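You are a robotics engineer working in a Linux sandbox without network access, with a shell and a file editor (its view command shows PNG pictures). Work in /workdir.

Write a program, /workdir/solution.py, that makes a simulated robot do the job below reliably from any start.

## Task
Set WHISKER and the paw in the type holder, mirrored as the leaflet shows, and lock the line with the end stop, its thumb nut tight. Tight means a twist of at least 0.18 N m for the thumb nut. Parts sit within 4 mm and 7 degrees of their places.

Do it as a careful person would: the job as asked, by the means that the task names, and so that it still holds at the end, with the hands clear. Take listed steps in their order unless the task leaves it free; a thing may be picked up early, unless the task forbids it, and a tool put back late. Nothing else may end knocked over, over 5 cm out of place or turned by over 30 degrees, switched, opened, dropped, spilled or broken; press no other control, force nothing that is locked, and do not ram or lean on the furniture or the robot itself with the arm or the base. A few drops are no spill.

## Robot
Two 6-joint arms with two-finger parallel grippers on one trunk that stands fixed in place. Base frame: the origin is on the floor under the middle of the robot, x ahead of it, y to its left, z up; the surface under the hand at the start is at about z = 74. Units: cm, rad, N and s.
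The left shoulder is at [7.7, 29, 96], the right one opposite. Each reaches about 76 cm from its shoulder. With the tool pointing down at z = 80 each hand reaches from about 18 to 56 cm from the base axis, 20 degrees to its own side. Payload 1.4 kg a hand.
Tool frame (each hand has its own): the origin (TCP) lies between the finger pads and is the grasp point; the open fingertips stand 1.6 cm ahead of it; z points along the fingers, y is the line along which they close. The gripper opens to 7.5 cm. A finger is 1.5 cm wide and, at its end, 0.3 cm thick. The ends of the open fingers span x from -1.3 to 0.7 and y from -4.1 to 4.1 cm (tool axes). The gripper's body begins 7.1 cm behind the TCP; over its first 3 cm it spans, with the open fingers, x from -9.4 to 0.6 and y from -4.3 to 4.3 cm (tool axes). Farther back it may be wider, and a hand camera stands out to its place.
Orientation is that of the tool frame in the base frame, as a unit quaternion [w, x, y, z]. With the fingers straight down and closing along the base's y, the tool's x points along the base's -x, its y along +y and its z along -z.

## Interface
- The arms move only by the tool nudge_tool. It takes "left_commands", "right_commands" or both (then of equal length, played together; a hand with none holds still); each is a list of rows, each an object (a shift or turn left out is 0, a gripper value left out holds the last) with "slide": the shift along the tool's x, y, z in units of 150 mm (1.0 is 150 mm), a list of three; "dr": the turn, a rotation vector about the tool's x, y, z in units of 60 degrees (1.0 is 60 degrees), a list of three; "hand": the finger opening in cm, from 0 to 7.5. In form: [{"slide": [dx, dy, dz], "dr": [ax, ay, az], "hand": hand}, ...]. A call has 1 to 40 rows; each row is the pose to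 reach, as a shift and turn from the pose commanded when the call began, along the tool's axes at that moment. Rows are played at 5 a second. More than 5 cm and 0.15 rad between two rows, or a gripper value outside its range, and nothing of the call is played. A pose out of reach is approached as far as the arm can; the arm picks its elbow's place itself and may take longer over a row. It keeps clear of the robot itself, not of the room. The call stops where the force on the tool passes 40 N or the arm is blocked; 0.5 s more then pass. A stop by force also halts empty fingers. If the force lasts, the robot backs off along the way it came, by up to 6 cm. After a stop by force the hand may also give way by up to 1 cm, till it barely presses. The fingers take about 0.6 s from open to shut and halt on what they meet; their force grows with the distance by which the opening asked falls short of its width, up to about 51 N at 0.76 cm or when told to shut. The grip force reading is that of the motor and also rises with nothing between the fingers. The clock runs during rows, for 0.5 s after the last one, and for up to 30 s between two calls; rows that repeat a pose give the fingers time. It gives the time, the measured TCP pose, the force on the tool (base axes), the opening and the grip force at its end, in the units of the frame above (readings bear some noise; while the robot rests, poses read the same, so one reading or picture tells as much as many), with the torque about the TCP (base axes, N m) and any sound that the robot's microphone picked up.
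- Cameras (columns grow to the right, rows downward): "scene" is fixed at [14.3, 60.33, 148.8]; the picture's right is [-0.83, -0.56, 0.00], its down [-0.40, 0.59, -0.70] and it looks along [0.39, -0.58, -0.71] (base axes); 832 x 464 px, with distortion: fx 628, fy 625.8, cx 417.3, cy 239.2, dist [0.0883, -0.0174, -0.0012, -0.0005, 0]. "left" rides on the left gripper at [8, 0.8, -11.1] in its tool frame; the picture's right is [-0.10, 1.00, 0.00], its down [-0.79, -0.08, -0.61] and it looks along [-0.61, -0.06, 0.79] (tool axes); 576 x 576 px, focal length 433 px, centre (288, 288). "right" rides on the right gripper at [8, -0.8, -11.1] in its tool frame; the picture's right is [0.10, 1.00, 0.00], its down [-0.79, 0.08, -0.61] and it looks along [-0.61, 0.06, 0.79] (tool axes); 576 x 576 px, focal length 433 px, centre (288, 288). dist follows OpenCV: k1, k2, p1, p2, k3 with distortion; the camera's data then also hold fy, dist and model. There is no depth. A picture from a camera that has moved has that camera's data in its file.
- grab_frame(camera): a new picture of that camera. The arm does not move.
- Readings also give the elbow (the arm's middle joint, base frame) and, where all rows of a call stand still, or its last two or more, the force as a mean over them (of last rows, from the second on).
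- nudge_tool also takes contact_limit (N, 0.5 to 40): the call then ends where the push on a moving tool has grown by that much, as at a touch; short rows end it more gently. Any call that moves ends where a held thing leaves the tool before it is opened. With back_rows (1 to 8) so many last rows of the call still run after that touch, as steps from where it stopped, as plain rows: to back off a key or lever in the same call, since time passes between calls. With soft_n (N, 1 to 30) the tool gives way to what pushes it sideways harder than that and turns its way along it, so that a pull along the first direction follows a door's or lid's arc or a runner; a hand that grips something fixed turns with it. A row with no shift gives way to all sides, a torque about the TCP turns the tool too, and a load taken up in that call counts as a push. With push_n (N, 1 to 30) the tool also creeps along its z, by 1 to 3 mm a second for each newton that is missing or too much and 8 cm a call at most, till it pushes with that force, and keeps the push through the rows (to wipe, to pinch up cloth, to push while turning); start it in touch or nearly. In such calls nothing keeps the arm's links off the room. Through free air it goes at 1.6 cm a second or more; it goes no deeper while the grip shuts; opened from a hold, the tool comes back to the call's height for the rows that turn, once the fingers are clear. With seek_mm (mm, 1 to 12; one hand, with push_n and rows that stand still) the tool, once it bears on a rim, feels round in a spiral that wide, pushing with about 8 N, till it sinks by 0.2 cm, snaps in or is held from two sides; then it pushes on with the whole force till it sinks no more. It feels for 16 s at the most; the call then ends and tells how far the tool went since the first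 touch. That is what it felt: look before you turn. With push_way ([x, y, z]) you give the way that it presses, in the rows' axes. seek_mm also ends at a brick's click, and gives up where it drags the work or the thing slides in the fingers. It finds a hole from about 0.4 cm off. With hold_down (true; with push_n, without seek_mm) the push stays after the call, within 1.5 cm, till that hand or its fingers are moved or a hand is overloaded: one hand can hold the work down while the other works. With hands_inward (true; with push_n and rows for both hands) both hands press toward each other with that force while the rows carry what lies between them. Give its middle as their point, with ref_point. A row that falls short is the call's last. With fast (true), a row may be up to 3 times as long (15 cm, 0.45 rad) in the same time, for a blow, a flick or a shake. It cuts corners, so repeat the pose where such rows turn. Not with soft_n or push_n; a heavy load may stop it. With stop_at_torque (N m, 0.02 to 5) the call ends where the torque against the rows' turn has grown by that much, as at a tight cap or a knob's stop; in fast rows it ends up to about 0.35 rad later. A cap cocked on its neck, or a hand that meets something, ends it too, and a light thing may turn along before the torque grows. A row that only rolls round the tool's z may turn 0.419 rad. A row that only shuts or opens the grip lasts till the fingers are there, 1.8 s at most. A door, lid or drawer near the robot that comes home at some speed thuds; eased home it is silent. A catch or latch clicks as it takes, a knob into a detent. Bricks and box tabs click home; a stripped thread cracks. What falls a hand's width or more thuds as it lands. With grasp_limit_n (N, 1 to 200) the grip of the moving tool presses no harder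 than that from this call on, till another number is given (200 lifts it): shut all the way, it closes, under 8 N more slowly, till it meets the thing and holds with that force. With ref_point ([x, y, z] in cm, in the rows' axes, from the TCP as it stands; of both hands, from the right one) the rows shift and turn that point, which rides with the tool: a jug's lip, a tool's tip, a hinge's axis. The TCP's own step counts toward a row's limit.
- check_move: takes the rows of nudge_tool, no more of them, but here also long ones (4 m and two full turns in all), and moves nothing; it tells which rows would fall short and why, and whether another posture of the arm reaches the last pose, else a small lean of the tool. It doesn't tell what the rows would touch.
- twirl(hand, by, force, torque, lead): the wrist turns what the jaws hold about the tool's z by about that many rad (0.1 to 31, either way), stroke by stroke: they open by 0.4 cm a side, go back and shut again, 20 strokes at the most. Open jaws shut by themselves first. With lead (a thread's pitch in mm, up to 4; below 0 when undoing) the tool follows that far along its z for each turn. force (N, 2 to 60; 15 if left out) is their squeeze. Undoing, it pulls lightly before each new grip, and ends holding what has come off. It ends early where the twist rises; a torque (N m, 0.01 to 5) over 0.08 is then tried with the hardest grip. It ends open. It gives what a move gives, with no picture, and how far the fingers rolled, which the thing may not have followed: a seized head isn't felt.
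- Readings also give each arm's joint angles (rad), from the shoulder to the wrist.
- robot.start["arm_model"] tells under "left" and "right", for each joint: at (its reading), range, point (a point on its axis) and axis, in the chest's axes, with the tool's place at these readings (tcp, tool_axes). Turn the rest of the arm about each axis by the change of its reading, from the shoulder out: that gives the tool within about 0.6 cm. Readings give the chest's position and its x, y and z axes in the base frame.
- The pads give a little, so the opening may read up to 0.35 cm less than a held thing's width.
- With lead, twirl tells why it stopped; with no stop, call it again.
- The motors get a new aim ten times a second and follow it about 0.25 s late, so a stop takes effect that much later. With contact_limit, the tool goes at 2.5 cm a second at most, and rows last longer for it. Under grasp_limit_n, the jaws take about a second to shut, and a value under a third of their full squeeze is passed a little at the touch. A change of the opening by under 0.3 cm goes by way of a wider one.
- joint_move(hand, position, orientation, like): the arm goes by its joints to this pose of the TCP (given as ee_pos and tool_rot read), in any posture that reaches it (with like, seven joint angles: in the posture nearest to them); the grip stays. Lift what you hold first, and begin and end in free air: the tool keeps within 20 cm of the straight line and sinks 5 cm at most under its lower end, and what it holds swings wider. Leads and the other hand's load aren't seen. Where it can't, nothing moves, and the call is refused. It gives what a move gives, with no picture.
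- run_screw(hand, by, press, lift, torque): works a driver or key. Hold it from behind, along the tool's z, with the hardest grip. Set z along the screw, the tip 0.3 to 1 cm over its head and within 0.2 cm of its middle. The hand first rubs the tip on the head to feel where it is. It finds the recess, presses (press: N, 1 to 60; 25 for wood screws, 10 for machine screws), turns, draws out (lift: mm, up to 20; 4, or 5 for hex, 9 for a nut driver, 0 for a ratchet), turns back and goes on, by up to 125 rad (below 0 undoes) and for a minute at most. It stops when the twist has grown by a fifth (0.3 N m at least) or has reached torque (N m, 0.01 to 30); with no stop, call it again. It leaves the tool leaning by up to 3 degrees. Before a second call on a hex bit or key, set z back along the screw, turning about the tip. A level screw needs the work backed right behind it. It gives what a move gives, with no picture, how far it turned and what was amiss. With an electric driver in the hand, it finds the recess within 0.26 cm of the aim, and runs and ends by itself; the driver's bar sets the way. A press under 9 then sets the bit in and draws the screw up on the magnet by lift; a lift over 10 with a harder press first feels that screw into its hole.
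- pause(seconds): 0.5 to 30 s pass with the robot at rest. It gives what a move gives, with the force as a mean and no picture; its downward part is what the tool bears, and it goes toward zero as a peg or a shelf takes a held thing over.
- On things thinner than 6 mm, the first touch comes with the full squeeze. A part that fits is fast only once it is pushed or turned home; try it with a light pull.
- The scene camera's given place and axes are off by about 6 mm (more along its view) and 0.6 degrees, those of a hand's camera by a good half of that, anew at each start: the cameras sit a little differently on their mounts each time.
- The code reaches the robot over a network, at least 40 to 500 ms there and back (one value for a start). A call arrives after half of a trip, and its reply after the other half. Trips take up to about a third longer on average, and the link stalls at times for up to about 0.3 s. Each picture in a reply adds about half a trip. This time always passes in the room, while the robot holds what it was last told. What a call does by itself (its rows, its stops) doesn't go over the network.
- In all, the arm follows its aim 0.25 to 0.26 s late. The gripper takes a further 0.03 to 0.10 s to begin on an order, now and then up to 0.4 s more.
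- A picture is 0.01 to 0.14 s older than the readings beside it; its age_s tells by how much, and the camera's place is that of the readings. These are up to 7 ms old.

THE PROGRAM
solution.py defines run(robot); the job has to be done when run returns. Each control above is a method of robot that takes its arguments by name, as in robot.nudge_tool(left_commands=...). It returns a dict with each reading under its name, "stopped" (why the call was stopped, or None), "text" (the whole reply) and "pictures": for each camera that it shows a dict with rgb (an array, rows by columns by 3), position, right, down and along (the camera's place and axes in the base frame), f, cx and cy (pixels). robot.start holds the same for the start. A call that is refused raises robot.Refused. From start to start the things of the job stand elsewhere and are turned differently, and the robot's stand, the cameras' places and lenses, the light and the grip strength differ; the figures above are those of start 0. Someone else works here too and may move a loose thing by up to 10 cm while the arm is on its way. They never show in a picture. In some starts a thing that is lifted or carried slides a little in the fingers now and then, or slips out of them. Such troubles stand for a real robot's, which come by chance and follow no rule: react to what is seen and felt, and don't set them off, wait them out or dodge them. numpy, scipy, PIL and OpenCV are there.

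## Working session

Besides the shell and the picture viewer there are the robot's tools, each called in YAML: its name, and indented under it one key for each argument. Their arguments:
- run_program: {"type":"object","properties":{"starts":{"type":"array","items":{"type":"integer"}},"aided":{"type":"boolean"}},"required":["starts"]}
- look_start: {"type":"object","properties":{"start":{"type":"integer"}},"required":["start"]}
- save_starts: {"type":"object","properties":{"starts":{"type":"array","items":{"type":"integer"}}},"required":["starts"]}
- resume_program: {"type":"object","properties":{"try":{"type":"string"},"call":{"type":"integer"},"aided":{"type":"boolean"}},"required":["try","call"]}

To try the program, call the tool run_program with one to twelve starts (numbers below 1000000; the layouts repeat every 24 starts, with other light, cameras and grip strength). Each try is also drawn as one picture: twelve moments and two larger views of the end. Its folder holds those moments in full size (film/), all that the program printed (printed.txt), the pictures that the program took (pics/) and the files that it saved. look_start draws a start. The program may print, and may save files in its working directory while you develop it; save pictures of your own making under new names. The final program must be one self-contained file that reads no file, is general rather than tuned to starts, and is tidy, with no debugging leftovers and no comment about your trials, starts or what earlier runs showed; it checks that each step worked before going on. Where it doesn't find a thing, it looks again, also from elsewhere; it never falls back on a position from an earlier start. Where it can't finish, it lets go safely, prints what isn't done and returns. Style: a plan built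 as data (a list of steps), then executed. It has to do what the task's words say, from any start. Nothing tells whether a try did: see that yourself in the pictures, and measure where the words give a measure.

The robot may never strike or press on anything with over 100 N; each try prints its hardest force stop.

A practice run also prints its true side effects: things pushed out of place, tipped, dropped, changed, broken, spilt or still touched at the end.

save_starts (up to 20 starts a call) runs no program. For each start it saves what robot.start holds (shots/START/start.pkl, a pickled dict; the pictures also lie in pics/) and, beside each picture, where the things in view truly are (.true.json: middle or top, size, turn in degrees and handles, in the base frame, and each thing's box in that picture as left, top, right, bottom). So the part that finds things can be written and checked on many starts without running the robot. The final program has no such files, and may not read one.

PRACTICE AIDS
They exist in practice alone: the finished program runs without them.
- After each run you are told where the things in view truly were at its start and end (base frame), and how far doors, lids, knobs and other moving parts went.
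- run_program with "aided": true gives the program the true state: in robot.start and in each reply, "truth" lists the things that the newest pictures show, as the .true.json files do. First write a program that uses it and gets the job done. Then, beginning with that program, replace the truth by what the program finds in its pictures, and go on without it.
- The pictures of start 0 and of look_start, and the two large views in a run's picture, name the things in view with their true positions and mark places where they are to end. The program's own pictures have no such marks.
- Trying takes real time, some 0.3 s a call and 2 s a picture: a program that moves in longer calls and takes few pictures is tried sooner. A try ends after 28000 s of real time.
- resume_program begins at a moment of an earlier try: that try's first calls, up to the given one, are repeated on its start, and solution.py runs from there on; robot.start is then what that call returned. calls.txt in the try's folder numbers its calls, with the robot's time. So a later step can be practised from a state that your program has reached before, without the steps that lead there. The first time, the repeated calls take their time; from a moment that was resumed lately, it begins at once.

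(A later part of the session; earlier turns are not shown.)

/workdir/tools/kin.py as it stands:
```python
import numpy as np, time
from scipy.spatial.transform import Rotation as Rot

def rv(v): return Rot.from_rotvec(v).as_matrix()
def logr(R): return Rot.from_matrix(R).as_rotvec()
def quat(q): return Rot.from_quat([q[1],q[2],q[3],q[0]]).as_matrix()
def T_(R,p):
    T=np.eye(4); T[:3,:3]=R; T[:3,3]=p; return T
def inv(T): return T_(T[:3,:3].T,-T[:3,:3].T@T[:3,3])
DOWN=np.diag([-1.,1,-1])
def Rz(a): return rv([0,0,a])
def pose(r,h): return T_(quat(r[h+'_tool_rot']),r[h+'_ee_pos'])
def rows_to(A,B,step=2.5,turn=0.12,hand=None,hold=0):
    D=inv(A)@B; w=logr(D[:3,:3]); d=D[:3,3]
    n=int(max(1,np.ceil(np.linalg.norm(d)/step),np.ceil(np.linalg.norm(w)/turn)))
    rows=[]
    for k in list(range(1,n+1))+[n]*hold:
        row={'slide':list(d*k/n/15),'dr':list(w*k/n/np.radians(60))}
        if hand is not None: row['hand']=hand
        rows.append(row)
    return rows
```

View /workdir/view/a.png

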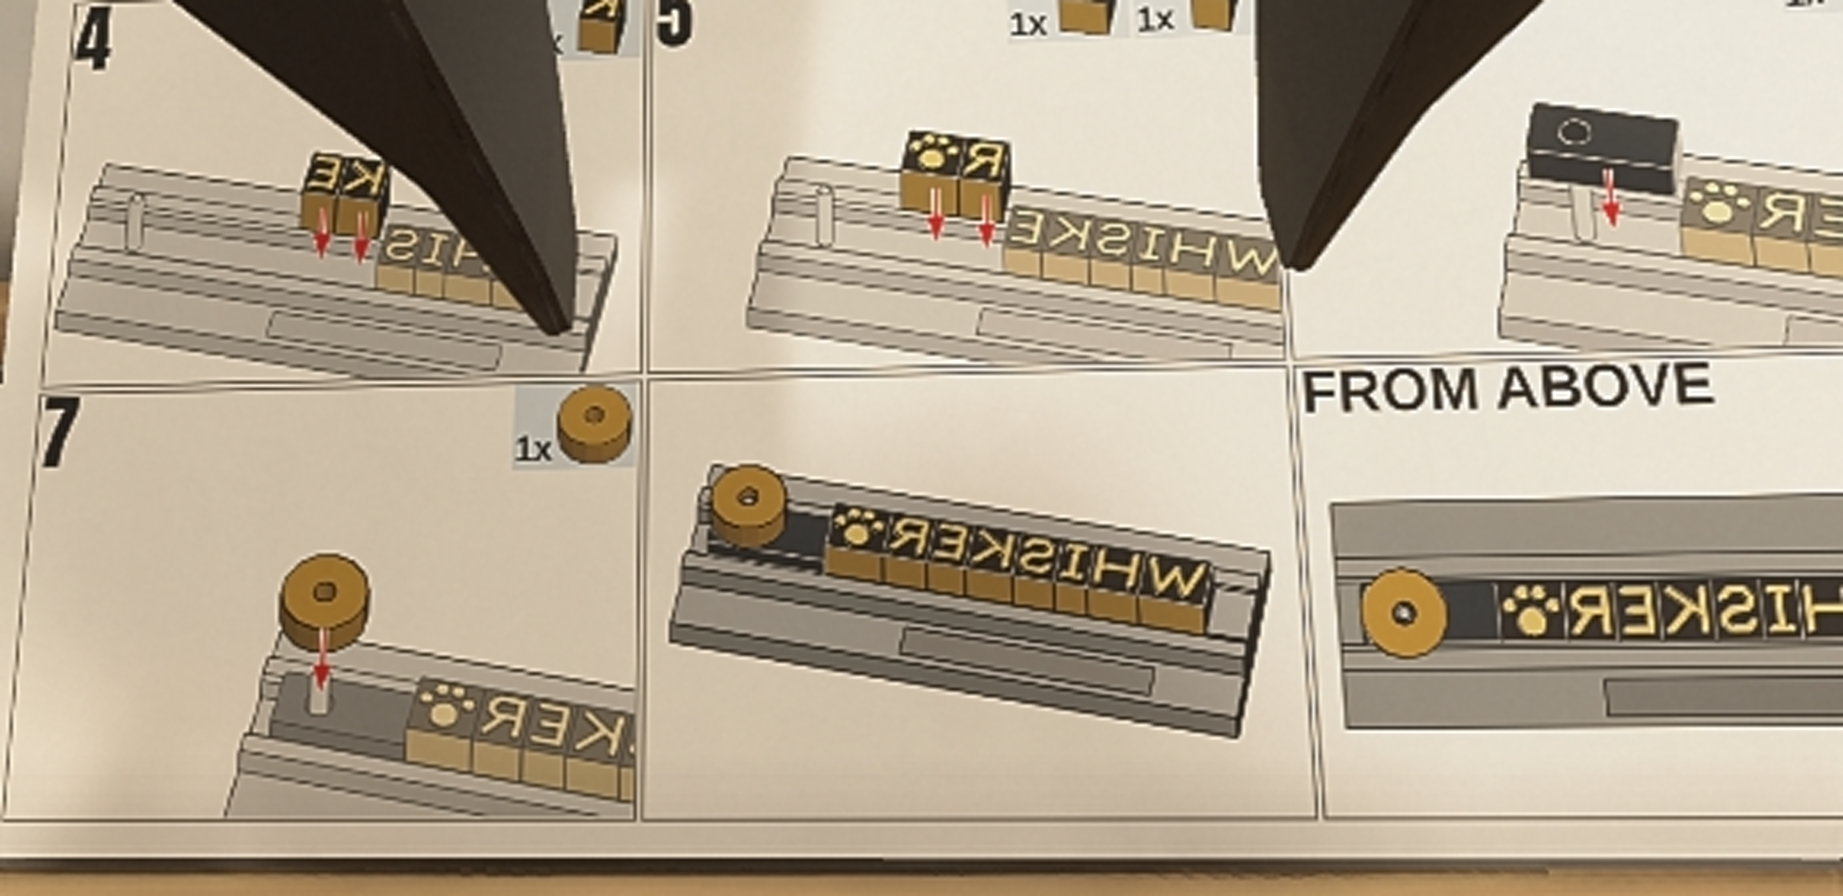

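```bash
cd /workdir; cat > /tmp/a.py <<'E'
import pickle,sys; sys.path.insert(0,'tools')
from kin import *
np.set_printoptions(precision=3,suppress=True,linewidth=200)
for s in range(24):
    d=pickle.load(open(f'shots/{s}/start.pkl','rb'))
    out=''
    for h in ['left','right']:
        p=d['pictures'][h]
        C=T_(np.c_[p['right'],p['down'],p['along']],p['position'])
        M=inv(pose(d,h))@C
        out+=f" {h} {M[:3,3]} {M[:3,2]} f={p['f']} {p['cx']} {p['cy']} {p.get('dist')} {p['rgb'].shape[:2]}"
    p=d['pictures']['scene']
    print(s,out,'|',p['f'],p.get('model'),p['rgb'].shape[:2],p.get('dist'))
E
python3 /tmp/a.py;  python3 -c "
import cv2,numpy as np
P='runs/004_start21/pics/'
a=cv2.imread(P+'015_left.png')[60:250,170:370]
b=cv2.imread(P+'017_left.png')[130:320,200:400]
c=cv2.imread(P+'022_left.png')[130:320,120:320]
d=cv2.imread(P+'027_left.png')[150:340,0:200]
cv2.imwrite('view/a.png',cv2.resize(np.vstack([np.hstack([a,b]),np.hstack([c,d])]),None,fx=4,fy=4,interpolation=cv2.INTER_CUBIC))"
```

```text
0  left [  8.048   0.74  -11.127] [-0.61  -0.062  0.79 ] f=433.3 288.0 288.0 None (576, 576) right [  8.013  -0.814 -11.003] [-0.61   0.059  0.79 ] f=433.3 288.0 288.0 None (576, 576) | 628.0 radial (464, 832) [ 0.088 -0.017 -0.001 -0.001  0.   ]
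1  left [  8.006   0.801 -11.148] [-0.608 -0.061  0.791] f=433.3 288.0 288.0 None (576, 576) right [  8.049  -0.775 -11.059] [-0.608  0.06   0.791] f=433.3 288.0 288.0 None (576, 576) | 611.0 radial (464, 832) [ 0.088 -0.017 -0.001 -0.001  0.   ]
2  left [  8.075   0.773 -11.121] [-0.61 -0.06  0.79] f=433.3 288.0 288.0 None (576, 576) right [  8.044  -0.848 -11.009] [-0.609  0.06   0.791] f=433.3 288.0 288.0 None (576, 576) | 518.6 radial (464, 832) [ 0.088 -0.017 -0.001 -0.001  0.   ]
3  left [  8.054   0.779 -11.155] [-0.609 -0.059  0.791] f=433.3 288.0 288.0 None (576, 576) right [  8.048  -0.775 -11.042] [-0.61   0.058  0.791] f=433.3 288.0 288.0 None (576, 576) | 628.0 radial (464, 832) [ 0.088 -0.017 -0.001 -0.001  0.   ]
4  left [  8.057   0.772 -11.11 ] [-0.609 -0.061  0.791] f=433.3 288.0 288.0 None (576, 576) right [  7.991  -0.811 -11.033] [-0.609  0.059  0.791] f=433.3 288.0 288.0 None (576, 576) | 628.0 radial (464, 832) [ 0.088 -0.017 -0.001 -0.001  0.   ]
5  left [  8.01    0.749 -11.138] [-0.61  -0.058  0.791] f=433.3 288.0 288.0 None (576, 576) right [  7.994  -0.852 -11.01 ] [-0.61   0.061  0.79 ] f=433.3 288.0 288.0 None (576, 576) | 604.7 radial (464, 832) [ 0.088 -0.017 -0.001 -0.001  0.   ]
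6  left [  8.065   0.797 -11.171] [-0.609 -0.06   0.791] f=433.3 288.0 288.0 None (576, 576) right [  7.998  -0.826 -11.04 ] [-0.609  0.059  0.791] f=433.3 288.0 288.0 None (576, 576) | 628.0 radial (464, 832) [ 0.088 -0.017 -0.001 -0.001  0.   ]
7  left [  8.065   0.781 -11.134] [-0.608 -0.062  0.791] f=433.3 288.0 288.0 None (576, 576) right [  8.024  -0.848 -11.004] [-0.608  0.059  0.792] f=433.3 288.0 288.0 None (576, 576) | 628.0 radial (464, 832) [ 0.088 -0.017 -0.001 -0.001  0.   ]
8  left [  8.058   0.752 -11.155] [-0.609 -0.061  0.791] f=433.3 288.0 288.0 None (576, 576) right [  8.203  -0.857 -10.907] [-0.609  0.059  0.791] f=433.3 288.0 288.0 None (576, 576) | 628.0 radial (464, 832) [ 0.088 -0.017 -0.001 -0.001  0.   ]
9  left [  8.091   0.768 -11.163] [-0.609 -0.058  0.791] f=433.3 288.0 288.0 None (576, 576) right [  8.038  -0.839 -11.037] [-0.609  0.062  0.791] f=433.3 288.0 288.0 None (576, 576) | 588.3 radial (464, 832) [ 0.088 -0.017 -0.001 -0.001  0.   ]
10  left [  8.017   0.806 -11.13 ] [-0.61  -0.059  0.79 ] f=433.3 288.0 288.0 None (576, 576) right [  8.08   -0.729 -11.052] [-0.611  0.06   0.789] f=433.3 288.0 288.0 None (576, 576) | 628.0 radial (464, 832) [ 0.088 -0.017 -0.001 -0.001  0.   ]
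11  left [  8.021   0.855 -11.138] [-0.608 -0.061  0.792] f=433.3 288.0 288.0 None (576, 576) right [  8.075  -0.744 -11.025] [-0.609  0.06   0.791] f=433.3 288.0 288.0 None (576, 576) | 587.8 radial (464, 832) [ 0.088 -0.017 -0.001 -0.001  0.   ]
12  left [  7.998   0.773 -11.155] [-0.607 -0.059  0.792] f=433.3 288.0 288.0 None (576, 576) right [  7.982  -0.755 -11.019] [-0.608  0.06   0.791] f=433.3 288.0 288.0 None (576, 576) | 605.6 radial (464, 832) [ 0.088 -0.017 -0.001 -0.001  0.   ]
13  left [  8.063   0.792 -11.141] [-0.609 -0.06   0.791] f=433.3 288.0 288.0 None (576, 576) right [  8.058  -0.821 -11.049] [-0.609  0.06   0.791] f=433.3 288.0 288.0 None (576, 576) | 628.0 radial (464, 832) [ 0.088 -0.017 -0.001 -0.001  0.   ]
14  left [  8.012   0.751 -11.17 ] [-0.609 -0.06   0.791] f=433.3 288.0 288.0 None (576, 576) right [  7.993  -0.772 -11.015] [-0.61   0.058  0.79 ] f=433.3 288.0 288.0 None (576, 576) | 554.9 radial (464, 832) [ 0.088 -0.017 -0.001 -0.001  0.   ]
15  left [  8.077   0.767 -11.125] [-0.608 -0.062  0.791] f=433.3 288.0 288.0 None (576, 576) right [  8.054  -0.833 -11.013] [-0.61  0.06  0.79] f=433.3 288.0 288.0 None (576, 576) | 628.0 radial (464, 832) [ 0.088 -0.017 -0.001 -0.001  0.   ]
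16  left [  8.018   0.801 -11.176] [-0.607 -0.061  0.792] f=433.3 288.0 288.0 None (576, 576) right [  8.011  -0.736 -11.012] [-0.608  0.059  0.792] f=433.3 288.0 288.0 None (576, 576) | 611.0 radial (464, 832) [ 0.088 -0.017 -0.001 -0.001  0.   ]
17  left [  8.095   0.839 -11.122] [-0.608 -0.061  0.792] f=433.3 288.0 288.0 None (576, 576) right [  8.077  -0.81  -11.053] [-0.607  0.059  0.792] f=433.3 288.0 288.0 None (576, 576) | 470.2 radial (464, 832) [ 0.088 -0.017 -0.001 -0.001  0.   ]
18  left [  8.067   0.774 -11.149] [-0.609 -0.058  0.791] f=433.3 288.0 288.0 None (576, 576) right [  8.042  -0.813 -11.03 ] [-0.609  0.059  0.791] f=433.3 288.0 288.0 None (576, 576) | 628.0 radial (464, 832) [ 0.088 -0.017 -0.001 -0.001  0.   ]
19  left [  8.051   0.788 -11.143] [-0.608 -0.06   0.792] f=433.3 288.0 288.0 None (576, 576) right [  8.074  -0.823 -11.033] [-0.609  0.06   0.791] f=433.3 288.0 288.0 None (576, 576) | 628.0 radial (464, 832) [ 0.088 -0.017 -0.001 -0.001  0.   ]
20  left [  8.061   0.796 -11.17 ] [-0.608 -0.06   0.792] f=433.3 288.0 288.0 None (576, 576) right [  8.082  -0.783 -11.025] [-0.61   0.057  0.791] f=433.3 288.0 288.0 None (576, 576) | 628.0 radial (464, 832) [ 0.088 -0.017 -0.001 -0.001  0.   ]
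21  left [  8.016   0.714 -11.162] [-0.61  -0.06   0.791] f=433.3 288.0 288.0 None (576, 576) right [  7.981  -0.808 -11.026] [-0.61   0.059  0.79 ] f=433.3 288.0 288.0 None (576, 576) | 628.0 radial (464, 832) [ 0.088 -0.017 -0.001 -0.001  0.   ]
22  left [  7.993   0.754 -11.139] [-0.607 -0.06   0.792] f=433.3 288.0 288.0 None (576, 576) right [  8.001  -0.774 -11.046] [-0.608  0.06   0.792] f=433.3 288.0 288.0 None (576, 576) | 607.2 radial (464, 832) [ 0.088 -0.017 -0.001 -0.001  0.   ]
23  left [  8.06    0.774 -11.141] [-0.61 -0.06  0.79] f=433.3 288.0 288.0 None (576, 576) right [  8.065  -0.819 -11.031] [-0.61   0.058  0.79 ] f=433.3 288.0 288.0 None (576, 576) | 628.0 radial (464, 832) [ 0.088 -0.017 -0.001 -0.001  0.   ]
```

View /workdir/view/a.png

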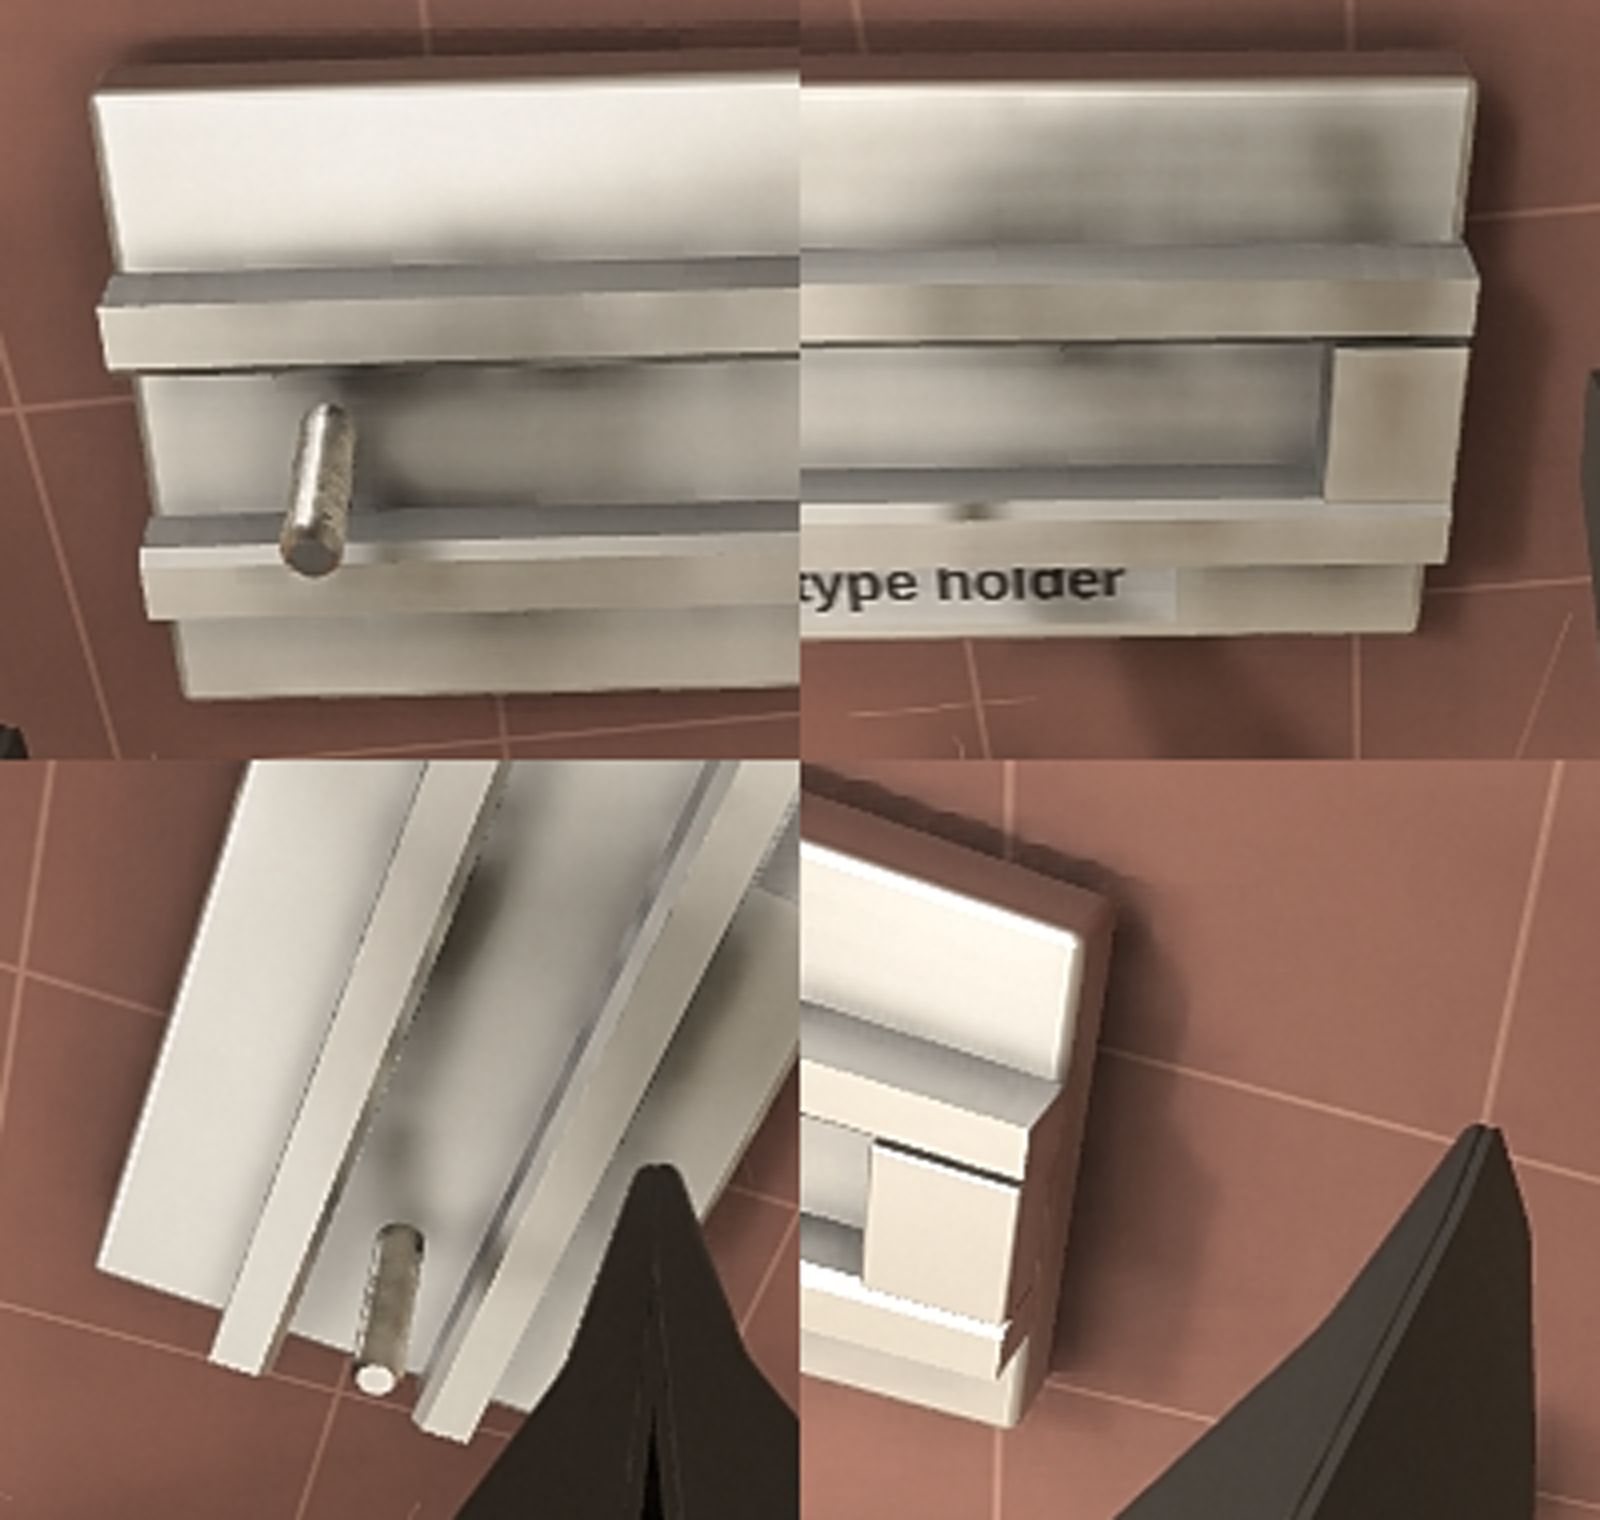

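```bash
cd /workdir; cat >> tools/kin.py <<'E'

J6=[0,1,3,4,5,6]
class Kin:
    def __init__(s,start,h):
        m=start['arm_model'][h]
        s.at=np.array(m['at'])[J6]; s.rng=np.array(m['range'])[J6]
        s.pt=np.array(m['point'])[J6]+np.round(start['chest position'],1); s.ax=np.array(m['axis'])[J6]
        s.ax/=np.linalg.norm(s.ax,axis=1)[:,None]
        u,_,v=np.linalg.svd(np.array(m['tool_axes']).T)
        s.T0=T_(u@v,np.array(m['tcp'])+np.round(start['chest position'],1))
    def fk(s,q,jac=False):
        T=np.eye(4); A=[];P=[]
        for i in range(6):
            A.append(T[:3,:3]@s.ax[i]); P.append(T[:3,:3]@s.pt[i]+T[:3,3])
            R=rv(s.ax[i]*(q[i]-s.at[i])); T=T@T_(R,s.pt[i]-R@s.pt[i])
        T=T@s.T0
        if not jac: return T
        A=np.array(A);P=np.array(P)
        return T,np.vstack([np.cross(A,T[:3,3]-P).T,A.T])
    def ik(s,B,q=None):
        q=s.at.copy() if q is None else np.array(q,float)
        for _ in range(50):
            T,J=s.fk(q,True)
            e=np.r_[B[:3,3]-T[:3,3],20*logr(B[:3,:3]@T[:3,:3].T)]
            if np.abs(e).max()<1e-5: break
            J=J*np.array([1,1,1,20,20,20])[:,None]
            dq=np.linalg.solve(J.T@J+1e-3*np.eye(6),J.T@e)
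            q+=dq*min(1,0.4/np.abs(dq).max())
        return q
def joints(r,h): return np.array(r[h+'_joint angles'])[J6]
def row_of(A,B,hand=None):
    D=inv(A)@B
    row={'slide':list(D[:3,3]/15),'dr':list(logr(D[:3,:3])/np.radians(60))}
    if hand is not None: row['hand']=hand
    return row
E
cat tools/kin.py > solution.py; cat >> solution.py <<'E'
import pickle
def run(robot):
    r=robot.start
    h='left'; K=Kin(r,h)
    log=[]
    B=T_(DOWN,[42,15,88])
    r=robot.joint_move(hand=h,position=[42,15,88],orientation=[0,0,1,0])
    print(r['text'])
    cmd=B; qc=K.ik(B)
    def goq(q,tag,hold=0,n=None):
        nonlocal cmd,qc,r
        n=n or int(max(1,np.ceil(np.abs(q-qc).max()/0.05)))
        Ts=[K.fk(qc+(q-qc)*k/n) for k in list(range(1,n+1))+[n]*hold]
        r=robot.nudge_tool(**{h+'_commands':[row_of(cmd,T) for T in Ts]})
        cmd=Ts[-1]; qc=q.copy()
        rec(tag)
    def rec(tag):
        log.append(dict(tag=tag,qc=qc.copy(),cmd=cmd,r={k:v for k,v in r.items() if k not in('truth','pictures')}))
    rec('start')
    q0=qc.copy()
    for j in range(6):
        st=[0.008,0.008,0.008,0.012,0.012,0.012][j]
        for k in [1,2,3,4,5,6,5,4,3,2,1,0,-1,-2,-3,-4,-5,-6,-4,-2,0]:
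            q=q0.copy(); q[j]+=k*st
            goq(q,f'j{j}')
    rng=np.random.default_rng(0)
    for k in range(40):
        B=T_(Rz(rng.uniform(-0.8,0.8))@rv([0,rng.uniform(-0.4,0.1),0])@DOWN,[rng.uniform(28,48),rng.uniform(5,35),rng.uniform(84,92)])
        goq(K.ik(B,qc),'rand')
        if k%4==0:
            r=robot.pause(seconds=2); rec('pause')
    pickle.dump((robot.start['arm_model'],robot.start['chest position'],log),open('log.pkl','wb'))
E
```

```text
(no output)
```

run_program:
  starts: [21]

```text
start 21: the program ran to its end; ended at 274 s after 177 calls; force stops 0; side effects: none; picture: runs/005_start21/film.png
truly, at the start (base frame, cm): type holder middle [38.4, 5.7, 76.0], turned 86.0 degrees; brass w type middle [34.5, 26.0, 75.1], turned -138.0 degrees; brass h type middle [28.1, 30.1, 75.1], turned 163.0 degrees; brass i type middle [47.0, -0.1, 75.1], turned -28.0 degrees; brass s type middle [48.4, 10.2, 75.1], turned 89.0 degrees; brass k type middle [28.3, 1.3, 75.1], turned 82.0 degrees; brass e type middle [51.3, -4.1, 75.1], turned -80.0 degrees; brass r type middle [42.5, 20.0, 75.1], turned -58.0 degrees; brass paw type middle [28.8, 17.8, 75.1], turned 66.0 degrees; end stop middle [53.6, 16.9, 74.7], turned 2.0 degrees; thumb nut middle [42.0, -15.8, 74.8], turned 135.0 degrees; black leather ring middle [39.8, 34.0, 74.6], turned -90.0 degrees; steel pommel middle [47.3, 33.5, 74.6], turned -90.0 degrees; red leather ring middle [39.8, 40.5, 74.6], turned -90.0 degrees; collar middle [30.3, -27.8, 74.8], turned 110.0 degrees; brown leather ring middle [47.3, 40.5, 74.6], turned -90.0 degrees
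truly, at the end (base frame, cm): type holder middle [38.4, 5.7, 76.0], turned 86.0 degrees; brass w type middle [34.5, 26.0, 75.1], turned -138.0 degrees; brass h type middle [28.1, 30.1, 75.1], turned 163.0 degrees; brass i type middle [47.0, -0.1, 75.1], turned -28.0 degrees; brass s type middle [48.4, 10.2, 75.1], turned 89.0 degrees; brass k type middle [28.3, 1.3, 75.1], turned 82.0 degrees; brass e type middle [51.3, -4.1, 75.1], turned -80.0 degrees; brass r type middle [42.5, 20.0, 75.1], turned -58.0 degrees; brass paw type middle [28.8, 17.8, 75.1], turned 66.0 degrees; end stop middle [53.6, 16.9, 74.7], turned 2.0 degrees; thumb nut middle [42.0, -15.8, 74.8], turned 135.0 degrees; steel pommel middle [47.3, 33.5, 74.6], turned -90.0 degrees; brown leather ring middle [47.3, 40.5, 74.6], turned -90.0 degrees; dome nut middle [54.8, 33.5, 75.1], turned -90.0 degrees; black leather ring middle [39.8, 34.0, 74.6], turned -90.0 degrees; brass guard middle [54.8, 40.5, 74.4], turned -90.0 degrees
t: 1.0
left_ee_pos: [41.01, 15.69, 87.74]
left_tool_rot: [-0.018, 0.004, 1.0, 0.005]
left_wrist_force: [-6.8, 2.9, -2.1]
left_wrist_torque: [0.06, 0.02, -0.07]
left_grip_width: 7.51
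left_gripper_force: 0.0
left_joint angles: [0.349, 0.66, 0.0, 1.361, 1.157, 1.567, 0.34]
left_elbow: [23.1, 23.8, 116.9]
right_ee_pos: [26.02, -7.3, 97.87]
right_tool_rot: [-0.003, -0.008, 1.0, 0.007]
right_wrist_force: [-0.4, 0.4, 0.5]
right_wrist_torque: [-0.03, 0.02, 0.0]
right_grip_width: 7.51
right_gripper_force: 0.1
right_joint angles: [0.744, 0.23, 0.0, 1.574, 1.332, 1.557, 0.726]
right_elbow: [11.91, -24.61, 121.71]
chest position: [-0.02, 0.01, 96.02]
chest axes: [[1.0, 0.0, 0.0], [0.0, 1.0, 0.0], [0.0, 0.0, 1.0]]
```

```bash
cd /workdir; ls runs/005_start21; cat > /tmp/a.py <<'E'
import pickle,sys; sys.path.insert(0,'tools')
from kin import *
np.set_printoptions(precision=1,suppress=True,linewidth=220)
am,cp,log=pickle.load(open('runs/005_start21/log.pkl','rb'))
K=Kin({'arm_model':am,'chest position':cp},'left')
q0=log[0]['qc']
for l in log:
    r=l['r']; q=joints(r,'left'); P=pose(r,'left'); T,J=K.fk(q,True)
    qp=K.ik(P,q)
    J[:3]/=100
    tau=J.T@np.r_[r['left_wrist_force'],r['left_wrist_torque']]
    if l['tag'] in('j0','j1','j2','j3','j4','j5'):
        j=int(l['tag'][1])
        print(l['tag'],'%5.1f %5.1f'%((l['qc']-q0)[j]*1e3,(qp-q0)[j]*1e3),(qp-l['qc'])*1e3, '%.2f'%tau[j]) if j in(0,1,3) else print(l['tag'],'%5.1f %5.1f'%((l['qc']-q0)[j]*1e3,(qp-q0)[j]*1e3),end=' | ')
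    else: print(l['tag'],(qp-l['qc'])*1e3,np.round(tau*10,1),(T[:3,3]-P[:3,3])*10)
E
python3 /tmp/a.py
```

```text
calls.txt
film
film.png
log.pkl
pics
printed.txt
solution.py
start [ -7.5  -7.3  29.6  14.9  -2.7 -15.5] [ 0.3 14.  26.  17.   1.5 -1.9] [ 0.2 -0.7  0. ]
j0   8.0  -0.0 [-8.  -6.9 18.   9.7 -1.3 -8.1] -0.15
j0  16.0   9.2 [-6.8 -6.  17.   7.3 -2.5 -8.8] -0.30
j0  24.0  14.1 [-9.9 -5.9 16.3  7.8 -2.6 -5.9] -0.56
j0  32.0  23.8 [-8.2 -4.7 15.7  7.3 -2.7 -8.2] -0.18
j0  40.0  27.8 [-12.2  -5.6  15.5   7.7  -4.6  -8.2] -0.61
j0  48.0  39.9 [-8.1 -6.1 10.3  7.7 -2.5 -8.1] -0.06
j0  40.0  38.8 [-1.2 -7.1 10.8  5.6 -3.6 -9.2] -0.27
j0  32.0  34.5 [ 2.5 -6.4 10.8  4.9 -3.6 -7.5] -0.02
j0  24.0  32.5 [ 8.5 -8.3 13.2  2.6 -2.9 -7.5] 0.12
j0  16.0  22.8 [ 6.8 -7.1 11.2  3.4 -2.8 -7.2] 0.15
j0   8.0  16.3 [ 8.3 -7.1 11.2  3.4 -2.8 -7.7] 0.01
j0   0.0   6.9 [ 6.9 -6.2 10.1  1.7 -2.1 -7.1] 0.15
j0  -8.0   0.9 [ 8.9 -5.7  9.3  2.  -2.1 -7.1] 0.31
j0 -16.0  -8.7 [ 7.3 -8.1 12.8  0.9 -2.  -8.7] -0.07
j0 -24.0 -18.0 [ 6.  -6.1 10.   3.7 -2.7 -8. ] 0.62
j0 -32.0 -25.3 [ 6.7 -5.5  7.7  3.4 -2.  -7.3] 0.05
j0 -40.0 -32.6 [ 7.4 -4.   6.1  3.6 -2.  -8.6] 0.28
j0 -48.0 -41.5 [ 6.5 -4.2  6.   3.9 -1.9 -7.5] 0.33
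j0 -32.0 -35.8 [-3.8 -5.1  7.2  1.7 -1.3 -5.9] -0.34
j0 -16.0 -27.3 [-11.3  -4.    5.3   4.3  -2.   -7.3] -0.07
j0   0.0 -11.6 [-11.6  -3.9   4.3   4.6  -3.9  -7.6] 0.10
j1   8.0  -4.5 [-10.9 -12.5   5.4   2.2  -3.2  -6.9] -0.01
j1  16.0  -5.1 [ -8.4 -21.1   7.9   0.9  -1.4  -6.4] -0.14
j1  24.0  -1.2 [ -8.9 -25.2   8.4   0.4  -2.7  -6.9] 0.40
j1  32.0   7.4 [ -8.4 -24.6   7.3   1.7  -1.7  -6.4] 0.28
j1  40.0  16.1 [ -8.4 -23.9   8.5  -0.   -2.5  -6.4] 0.45
j1  48.0  22.2 [ -8.  -25.8   8.    0.7  -2.7  -6. ] 0.12
j1  40.0  23.2 [ -8.1 -16.8   6.3   3.3  -3.4  -8.1] 0.50
j1  32.0  22.7 [-7.6 -9.3  6.4  1.8 -2.7 -7.7] -0.02
j1  24.0  21.9 [-7.7 -2.1  6.8  2.2 -2.7 -7.8] 0.76
j1  16.0  21.8 [-7.5  5.8  5.8  3.3 -2.7 -7.6] 0.79
j1   8.0  21.1 [-7.1 13.1  5.8  2.2 -2.  -7.1] 0.24
j1   0.0  18.8 [-7.4 18.8  8.4 -0.7 -3.2 -7.4] 0.15
j1  -8.0  20.5 [-6.  28.5  5.1  3.4 -2.1 -6.1] 0.49
j1 -16.0  15.0 [-6.7 31.   7.9 -0.2 -1.9 -6.7] 0.50
j1 -24.0  10.1 [-6.1 34.1  6.4  2.5 -0.5 -6.1] 0.60
j1 -32.0   4.1 [-6.3 36.1  7.2  0.7 -2.2 -6.4] 0.73
j1 -40.0  -8.5 [-7.2 31.5  6.4  0.7 -3.8 -7.2] 0.72
j1 -48.0 -11.7 [-6.4 36.3  4.5  2.1 -2.4 -6.4] 0.73
j1 -32.0 -12.5 [-5.8 19.5  5.8 -0.4 -1.7 -5.8] 0.31
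j1 -16.0 -11.1 [-5.9  4.9  4.8  1.2 -2.4 -5.9] 0.20
j1   0.0 -11.9 [ -5.8 -11.9   6.4   0.3  -2.4  -7.8] 0.42
j2   8.0   6.6 | j2  16.0   8.6 | j2  24.0   9.2 | j2  32.0  20.8 | j2  40.0  24.4 | j2  48.0  28.2 | j2  40.0  28.2 | j2  32.0  27.3 | j2  24.0  29.8 | j2  16.0  26.5 | j2   8.0  22.3 | j2   0.0   5.6 | j2  -8.0 -10.4 | j2 -16.0 -10.1 | j2 -24.0 -10.1 | j2 -32.0 -29.0 | j2 -40.0 -30.0 | j2 -48.0 -41.4 | j2 -32.0 -40.4 | j2 -16.0 -42.2 | j2   0.0 -21.1 | j3  12.0   3.6 [ -3.   -9.8 -15.4  -8.4  -0.6  -6.9] -0.24
j3  24.0  12.2 [ -3.8  -8.4 -17.1 -11.8  -1.5  -7.8] -0.41
j3  36.0  24.7 [ -4.2  -9.3 -16.1 -11.3  -1.9  -6.2] -0.16
j3  48.0  37.3 [ -5.7  -9.4 -14.1 -10.7  -2.9  -7.7] 0.18
j3  60.0  48.9 [ -4.2  -9.4 -14.9 -11.1  -2.6  -8.2] -0.11
j3  72.0  62.3 [ -3.9  -9.2 -15.1  -9.7  -1.1  -7.9] -0.21
j3  60.0  62.1 [ -3.4  -8.9 -15.3   2.1  -1.1  -7.5] -0.14
j3  48.0  59.0 [ -4.   -9.7 -13.9  11.   -2.2  -8. ] -0.12
j3  36.0  56.5 [ -4.5  -8.6 -15.1  20.5  -3.4  -8.5] 0.30
j3  24.0  46.1 [ -3.8  -7.8 -15.6  22.1  -1.9  -7.8] 0.51
j3  12.0  37.1 [ -4.4  -7.3 -15.9  25.1  -2.9  -8.4] 0.72
j3   0.0  20.1 [ -3.5  -5.6 -19.7  20.1  -2.4  -7.5] -0.22
j3 -12.0   9.1 [ -3.4  -8.4 -14.7  21.1  -3.4  -7.4] 0.55
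j3 -24.0  -3.8 [ -2.4  -7.3 -16.8  20.2  -0.4  -6.4] -0.36
j3 -36.0  -9.8 [ -3.4  -7.  -16.2  26.2  -2.9  -7.3] 0.81
j3 -48.0 -27.0 [ -3.4  -7.3 -15.7  21.   -3.   -7.4] 0.58
j3 -60.0 -41.8 [ -2.2  -7.8 -15.1  18.2  -1.8  -4.1] -0.17
j3 -72.0 -44.1 [ -2.9  -6.4 -16.7  27.9  -3.1  -4.8] 0.52
j3 -48.0 -46.4 [ -2.7  -7.5 -15.2   1.6  -2.4  -6.6] -0.11
j3 -24.0 -31.2 [ -2.8  -6.4 -16.2  -7.2  -1.6  -4.7] -0.19
j3   0.0 -10.5 [ -2.6  -7.9 -13.9 -10.5  -1.   -6.5] -0.26
j4  12.0  -0.5 | j4  24.0   8.2 | j4  36.0  22.8 | j4  48.0  31.6 | j4  60.0  46.2 | j4  72.0  56.9 | j4  60.0  56.9 | j4  48.0  56.2 | j4  36.0  49.9 | j4  24.0  37.3 | j4  12.0  28.4 | j4   0.0  13.2 | j4 -12.0   6.9 | j4 -24.0 -10.2 | j4 -36.0 -14.6 | j4 -48.0 -33.6 | j4 -60.0 -39.9 | j4 -72.0 -57.0 | j4 -48.0 -57.7 | j4 -24.0 -39.9 | j4   0.0 -15.3 | j5  12.0   0.5 | j5  24.0   9.0 | j5  36.0  18.5 | j5  48.0  34.9 | j5  60.0  44.9 | j5  72.0  58.6 | j5  60.0  60.5 | j5  48.0  60.4 | j5  36.0  50.1 | j5  24.0  36.1 | j5  12.0  25.1 | j5   0.0  13.0 | j5 -12.0   1.1 | j5 -24.0  -7.5 | j5 -36.0 -17.4 | j5 -48.0 -31.4 | j5 -60.0 -43.0 | j5 -72.0 -56.4 | j5 -48.0 -54.1 | j5 -24.0 -39.5 | j5   0.0 -15.4 | rand [-109.6  122.  -129.4   60.4  -62.2 -161.3] [ -1.9  -5.6 -20.8 -15.    0.1   1.7] [ 0.4 -0.3  0. ]
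pause [-108.6  121.5 -128.5   57.4  -59.1 -158.5] [  1.8  -5.9 -21.7 -15.7  -1.3   1.8] [0.  0.  0.3]
rand [ -17.1  210.2 -308.3  138.4   21.4  -55.6] [-0.5 16.8 28.6 19.3  1.2 -1.8] [0.4 0.1 0.1]
rand [ -55.5  149.9 -234.2  124.9  -58.9 -116.2] [-7.5 21.2 34.1 26.3  1.5 -5. ] [0.1 0.  0.6]
rand [ -37.8  197.6 -285.2  136.4    8.3  -67.6] [  4.3  -8.3 -17.4 -13.8  -1.2   0.7] [ 0.3 -0.3  0.1]
rand [ -17.7  234.4 -279.5  154.2   12.2  -56.8] [  1.5  -7.4 -25.3 -18.6  -0.5  -1. ] [-0.2 -0.1  0. ]
pause [ -18.3  229.9 -270.9  146.8   10.9  -60.7] [  3.5  -3.8 -20.5 -16.4  -1.3  -0.5] [ 0.1  0.4 -0.2]
rand [  -0.5   98.7 -203.1   38.5  -56.3 -218.5] [ 5.3 13.3 24.5 25.  -2.4  1.3] [ 0.1  0.4 -0.2]
rand [-155.3  141.1  -67.1  -91.1 -128.9 -349.6] [  3.6  -3.8 -17.1 -11.6  -1.2   0.3] [ 0.1 -0.2  0.2]
rand [  -7.1  131.1 -184.5   13.4  -87.  -178.2] [ 6.5  9.7 26.3 20.6 -2.1  3.3] [ 0.4 -0.6  0.9]
rand [ -80.8   -1.2   48.7  -97.2 -129.2 -272.2] [ -8.2  -8.8 -22.8 -14.6   3.6  -1. ] [ 0.2 -0.2  0.1]
pause [ -80.1   -3.3   53.1 -103.  -124.7 -262.1] [ -2.5  -5.6 -25.4 -18.4   0.6   0.1] [ 0.3 -0.   0.2]
rand [ -58.9 -135.5  232.1 -220.4  -92.1 -270.2] [-2.5 10.9 14.1  6.3  1.  -2. ] [-0.4 -0.3  0. ]
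rand [ -12.  -140.5  212.3 -164.4  -67.1 -183.6] [ 0.1 13.8 30.  21.5  0.5 -2.2] [ 0.1 -0.5  0.4]
rand [ -22.2  -68.6   71.5  -74.2  -70.1 -190. ] [  6.7 -11.7 -10.1  -2.7  -2.1   0.9] [0.4 0.1 0.6]
rand [-191.    80.4   -0.8  -97.2 -164.  -371.7] [  2.4  -5.  -16.5 -10.   -1.1  -0.6] [-0.2 -0.  -0.1]
pause [-191.7   81.5   -1.  -105.9 -166.5 -371.4] [  4.6  -3.8 -18.1 -12.1  -1.9  -0.7] [-0.2  0.4 -0.1]
rand [ -40.2  -32.5   59.6 -127.5 -125.  -227.1] [-1.5 10.3 26.4 18.   0.3 -2.1] [ 0.1 -0.   0.1]
rand [ -24.9  158.4 -200.    -2.5  -44.9 -205.8] [-0.3  4.9 18.1 13.7 -0.   1. ] [ 0.6 -0.4 -0.1]
rand [  -5.8  160.3 -263.1   58.1  -78.2 -170.6] [-0.1 17.9 32.7 26.4  0.8  2.1] [ 0.  -0.3  0. ]
rand [ -71.8  154.2 -136.6  -25.4 -119.8 -270.8] [ -6.3  -5.3 -22.1 -16.2   2.5  -0.6] [-0.3  0.3 -0. ]
pause [ -71.1  153.5 -134.   -35.7 -118.3 -257.8] [ -4.9  -6.2 -21.5 -15.1   1.8  -0.8] [-0.4 -0.1  0.2]
rand [ -18.2 -135.1  211.  -163.5  -65.7 -222.4] [ 4.3 10.9 26.8 23.6  0.1 -3.3] [ 0.5 -0.   0.2]
rand [ -90.4  233.1 -174.1  -36.7  -35.3 -286.5] [  1.   -3.7 -19.6 -14.4  -1.7   1.8] [-0.2 -0.4 -0.1]
rand [ -35.2  109.9 -131.3  -33.8 -141.4 -213.6] [-3.4  2.8 19.4 18.   0.7 -2.2] [0.1 0.  0.4]
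rand [ -25.2  172.8 -194.2   20.2 -117.1 -175.1] [  0.4  -8.1 -19.5 -12.9  -0.    0.2] [ 0.2 -0.4 -0.1]
pause [ -25.1  173.2 -194.8   19.6 -121.9 -190.9] [ -2.1  -5.3 -15.6 -10.9   0.8  -0.2] [ 0.1  0.1 -0. ]
rand [ -16.3 -173.3  272.4 -197.5  -92.5 -219.1] [-0.4 16.5 34.2 26.   0.5 -2.3] [-0.3  0.5 -0.2]
rand [ -50.1 -118.5  203.8 -167.8 -124.5 -234.5] [ -1.4  -7.5 -24.7 -17.8   0.2   0.8] [-0.3  0.4 -0.4]
rand [ -87.6  180.4 -150.1  -59.4  -37.8 -268.9] [  1.8  -1.7 -17.5 -15.   -1.    0.2] [ 0.1 -0.3 -0. ]
rand [ -33.    27.3  -44.4  -40.2  -92.1 -217.8] [-1.3 11.8 26.7 19.2  1.9 -0.1] [-0.4 -0.3 -0.4]
pause [ -31.3   29.3  -46.5  -38.2  -89.6 -216.5] [-2.2  8.8 25.6 19.6  1.4  0.3] [-0.4  0.1 -0.4]
rand [ -61.   -83.8  159.1 -137.4  -44.9 -271.5] [ -4.2  -1.7 -19.9 -17.6   1.6  -1.3] [ 0.2 -0.1 -0. ]
rand [ -32.1   25.4  -32.7  -37.1  -84.6 -242.2] [-1.4  7.3 25.2 20.1  0.7 -1.1] [ 0.2 -0.5  0.7]
rand [ -17.   140.7 -189.9    3.7  -59.2 -196.1] [ 2.5 14.5 30.1 20.4 -1.5  3.3] [-0.5  0.2  0.3]
rand [ -25.9  -99.3  155.3 -108.9  -80.2 -234.2] [ 2.1  7.5 21.1 17.3 -0.1 -1.4] [-0.3 -0.1 -0.4]
pause [ -24.6 -100.5  156.6 -111.3  -74.1 -223.2] [ 3.7 10.  21.6 16.3 -1.4 -1.2] [ 0.1  0.1 -0.1]
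rand [ -55.   -11.6   63.  -144.1 -135.4 -269.1] [  1.4  -4.5 -20.3 -15.4  -0.7   1.5] [-0.   0.  -0.1]
rand [-176.8  119.8  -49.9  -36.5 -111.9 -344.8] [  1.1  -2.8 -13.3  -8.9  -0.8  -0.4] [ 0.4 -0.3  0.2]
rand [ -64.5  161.8 -155.1  -43.1  -66.2 -301.4] [ 4.5  7.3 20.4 12.5 -2.3  0.1] [-0.3 -0.1 -0. ]
rand [ -50.9  205.7 -147.4  -30.3  -99.7 -215.6] [-1.1 10.4  5.5 -1.9  1.1  0.2] [-0.  -0.1  0.4]
pause [ -52.2  205.5 -150.6  -27.1 -103.2 -226.9] [ 1.2 12.1  9.5  0.8 -0.1  0.8] [-0.   0.3  0. ]
rand [ -36.4  123.1 -151.7   34.8 -109.2 -203.9] [-0.8 14.6 30.1 20.6  0.8  2.2] [ 0.4 -0.2  0.6]
rand [ -61.6  -73.9  141.9 -126.7  -37.9 -280.9] [ -0.1  -5.3 -22.7 -18.3  -0.4  -0.8] [0.3 0.1 0.4]
rand [  -1.1  180.1 -291.8   55.9  -78.5 -207.2] [ 1.7 15.8 30.  25.3  0.6 -1.7] [-0.2 -0.2  0.2]
rand [-188.4  103.3  -25.6 -139.  -163.8 -368.3] [ -4.5  -6.7 -19.3 -11.5   2.3  -1.1] [-0.   0.2  0.3]
pause [-189.4   98.8  -20.3 -150.3 -165.7 -367.2] [ -2.8  -3.4 -15.2 -10.2   1.3  -0.3] [ 0.1  0.2 -0. ]
rand [ -45.1   21.   -22.6  -43.3  -84.7 -197.3] [ 0.  11.  27.6 19.9  0.9  2.1] [-0.2 -0.6  0.3]
rand [ -57.4 -109.5  181.4 -142.8  -93.2 -263.5] [ -3.5  -9.1 -23.5 -17.2   1.4  -1.8] [-0.2  0.2  0.3]
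rand [ -38.4  164.1 -193.9    8.1 -144.2 -181.5] [-3.2 -7.1 -6.8 -1.9  1.1  0.2] [ 0.1 -0.   0.4]
```

```bash
cd /workdir; cat > /tmp/a.py <<'E'
import pickle,sys,json; sys.path.insert(0,'tools')
from kin import *
from scipy.optimize import least_squares
np.set_printoptions(precision=2,suppress=True,linewidth=220)
am,cp,log=pickle.load(open('runs/005_start21/log.pkl','rb'))
l=[l for l in log if l['tag']=='rand'][0]; print(l['qc'],joints(l['r'],'left'),l['r']['stopped']); print([x for x in l['r']['text'].split('\n') if not x.startswith(('left_','right_'))])
for s in range(24):
    d=pickle.load(open(f'shots/{s}/start.pkl','rb'))
    for h in ['left','right']:
        p=d['pictures'][h]
        C=T_(np.c_[p['right'],p['down'],p['along']],p['position'])
        th=[t for t in json.load(open(f'shots/{s}/pics/000_{h}.true.json'))['things'] if 'box' in t and 'size' in t and max(t['size'])<4.5 and min(t['box'])>1 and max(t['box'])<574]
        if len(th)<5: continue
        X=np.array([t['centre'] for t in th]); U=np.array([[(t['box'][0]+t['box'][2])/2,(t['box'][1]+t['box'][3])/2] for t in th])
        tcp=np.array(d[h+'_ee_pos'])
        def f(x):
            R=rv(x[:3]); c=R@(C[:3,3]-tcp)+tcp+x[3:]
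            Y=(X-c)@(R@C[:3,:3])
            return np.r_[(Y[:,:2]/Y[:,2:]*433.3+288-U).ravel(),x[3:]*0.5]
        o=least_squares(f,np.zeros(6),loss='cauchy',f_scale=30); o=least_squares(f,o.x,loss='cauchy',f_scale=1.5)
        print(s,h,len(th),np.degrees(o.x[:3]),o.x[3:],'%.1f'%np.median(np.abs(o.fun)),tcp)
E
python3 /tmp/a.py
```

```text
[0.82 0.23 1.84 0.93 1.8  1.03] [0.71 0.36 1.71 0.99 1.74 0.87] None
['t: 105.4', 'left hand out of reach, approached as far as the arm can: row 12 (row 12: the arm would meet the other arm; short by 1.1 cm and 0.035 rad)', "left joints allow a turn about the tool's z of: [0.0, -1.047]", 'chest position: [-0.02, 0.01, 96.02]', 'chest axes: [[1.0, 0.0, 0.0], [0.0, 1.0, 0.0], [0.0, 0.0, 1.0]]']
0 left 8 [ 2.67 -0.85 -0.54] [-0.05  0.48  0.24] 0.4 [30.79 12.33 95.8 ]
0 right 6 [-1.76  1.29  4.95] [ 0.49 -0.96 -0.77] 0.3 [ 34.2  -19.39  95.77]
1 left 9 [-0.83  3.15 -0.61] [-0.2  0.2  0.5] 0.3 [32.87 22.16 95.6 ]
1 right 6 [-0.6  -0.41 -3.1 ] [-0.14 -0.57  0.58] 0.3 [26.23 -7.42 98.32]
2 left 5 [-0.97  0.48  1.86] [ 0.39 -0.13 -0.83] 0.1 [27.76 44.32 95.5 ]
3 left 8 [ 0.26 -1.71  2.02] [-0.08 -0.36 -0.13] 0.2 [ 30.26  13.5  100.86]
4 left 5 [1.78 2.18 3.68] [ 0.9   0.79 -0.54] 0.2 [34.25 19.58 95.75]
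5 left 7 [ 0.42 -0.34  3.35] [ 0.06 -0.04  0.05] 0.2 [29.25 31.88 95.71]
5 right 7 [-3.77  1.74  0.95] [ 0.6  -1.34  0.04] 0.3 [27.01 -2.18 95.81]
6 left 8 [2.77 0.39 3.12] [0.76 0.08 0.07] 0.2 [ 28.6   27.1  101.18]
6 right 6 [-0.53  2.02 -2.9 ] [-0.45 -1.09 -0.01] 0.2 [26.32 -5.4  95.8 ]
7 left 8 [ 0.53 -0.73  0.89] [ 0.09 -0.15  0.26] 0.3 [30.76 30.17 95.68]
8 left 7 [ 0.21 -1.57  0.15] [-0.17  0.08 -0.77] 0.2 [29.05 56.08 95.82]
8 right 7 [-2.56  2.56  0.91] [ 1.07 -0.41  0.66] 0.3 [ 26.47  -7.78 101.56]
9 left 8 [ 0.62 -1.37 -4.09] [-0.03  0.02 -0.4 ] 0.3 [32.61 22.63 98.41]
10 left 6 [-2.25  5.03  1.76] [-0.08 -0.17  0.77] 0.3 [ 27.78  28.18 102.75]
11 left 6 [-2.14 -2.35  2.8 ] [-1.31  0.49 -0.41] 0.4 [32.56 22.45 95.71]
12 left 9 [-0.03 -3.14  3.52] [-0.55 -0.37 -0.53] 0.2 [ 28.99  17.08 101.82]
12 right 7 [-0.46  0.18  0.04] [-0.3  -0.2   0.07] 0.2 [26.83 -5.38 95.76]
13 left 7 [-0.79 -3.86 -0.99] [-0.63 -0.14 -0.02] 0.2 [28.24 27.92 98.74]
13 right 5 [-1.26 -0.08 -1.48] [ 0.39 -0.45 -0.18] 0.2 [26.79 -4.61 95.72]
14 right 6 [-1.81 -0.    5.19] [ 0.27 -0.95 -0.01] 0.4 [ 30.83 -12.13  95.73]
15 right 6 [-3.97  3.36 -0.74] [ 0.43 -0.81  0.07] 0.2 [ 29.73 -15.12  98.83]
16 right 6 [-3.97  0.87  0.01] [0.01 0.07 0.64] 0.4 [32.21 -8.29 95.84]
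17 right 5 [ 0.56 -2.35  6.38] [-0.46 -0.81 -0.8 ] 0.2 [ 31.05 -11.67  95.84]
18 left 9 [-1.92 -1.24  0.5 ] [-0.38 -0.5  -0.03] 0.3 [27.24 28.92 95.67]
19 left 9 [-1.12 -2.87  1.52] [-0.33 -0.31  0.62] 0.3 [34.86 18.37 95.77]
19 right 5 [-2.26 -0.24 -0.2 ] [-0.48 -0.21 -0.16] 0.2 [31.9  -8.85 95.83]
20 left 5 [-0.33  0.73 -2.5 ] [ 0.37 -0.54 -0.65] 0.1 [ 23.99  48.95 100.89]
21 left 8 [ 0.37 -0.88  0.56] [-0.07  0.09 -0.14] 0.2 [34.58 19.1  95.74]
21 right 5 [-1.89 -0.13 -0.31] [-0.13 -0.64  0.32] 0.3 [26.02 -7.32 97.87]
22 left 7 [ 1.3   1.29 -0.18] [0.08 0.2  0.1 ] 0.1 [36.79 23.4  95.69]
23 left 10 [0.38 0.51 4.27] [ 0.42  0.36 -0.68] 0.3 [29.26 26.64 95.68]
23 right 7 [-1.28  1.36 -0.39] [-0.07 -0.23 -0.21] 0.4 [26.96 -0.69 95.84]
```

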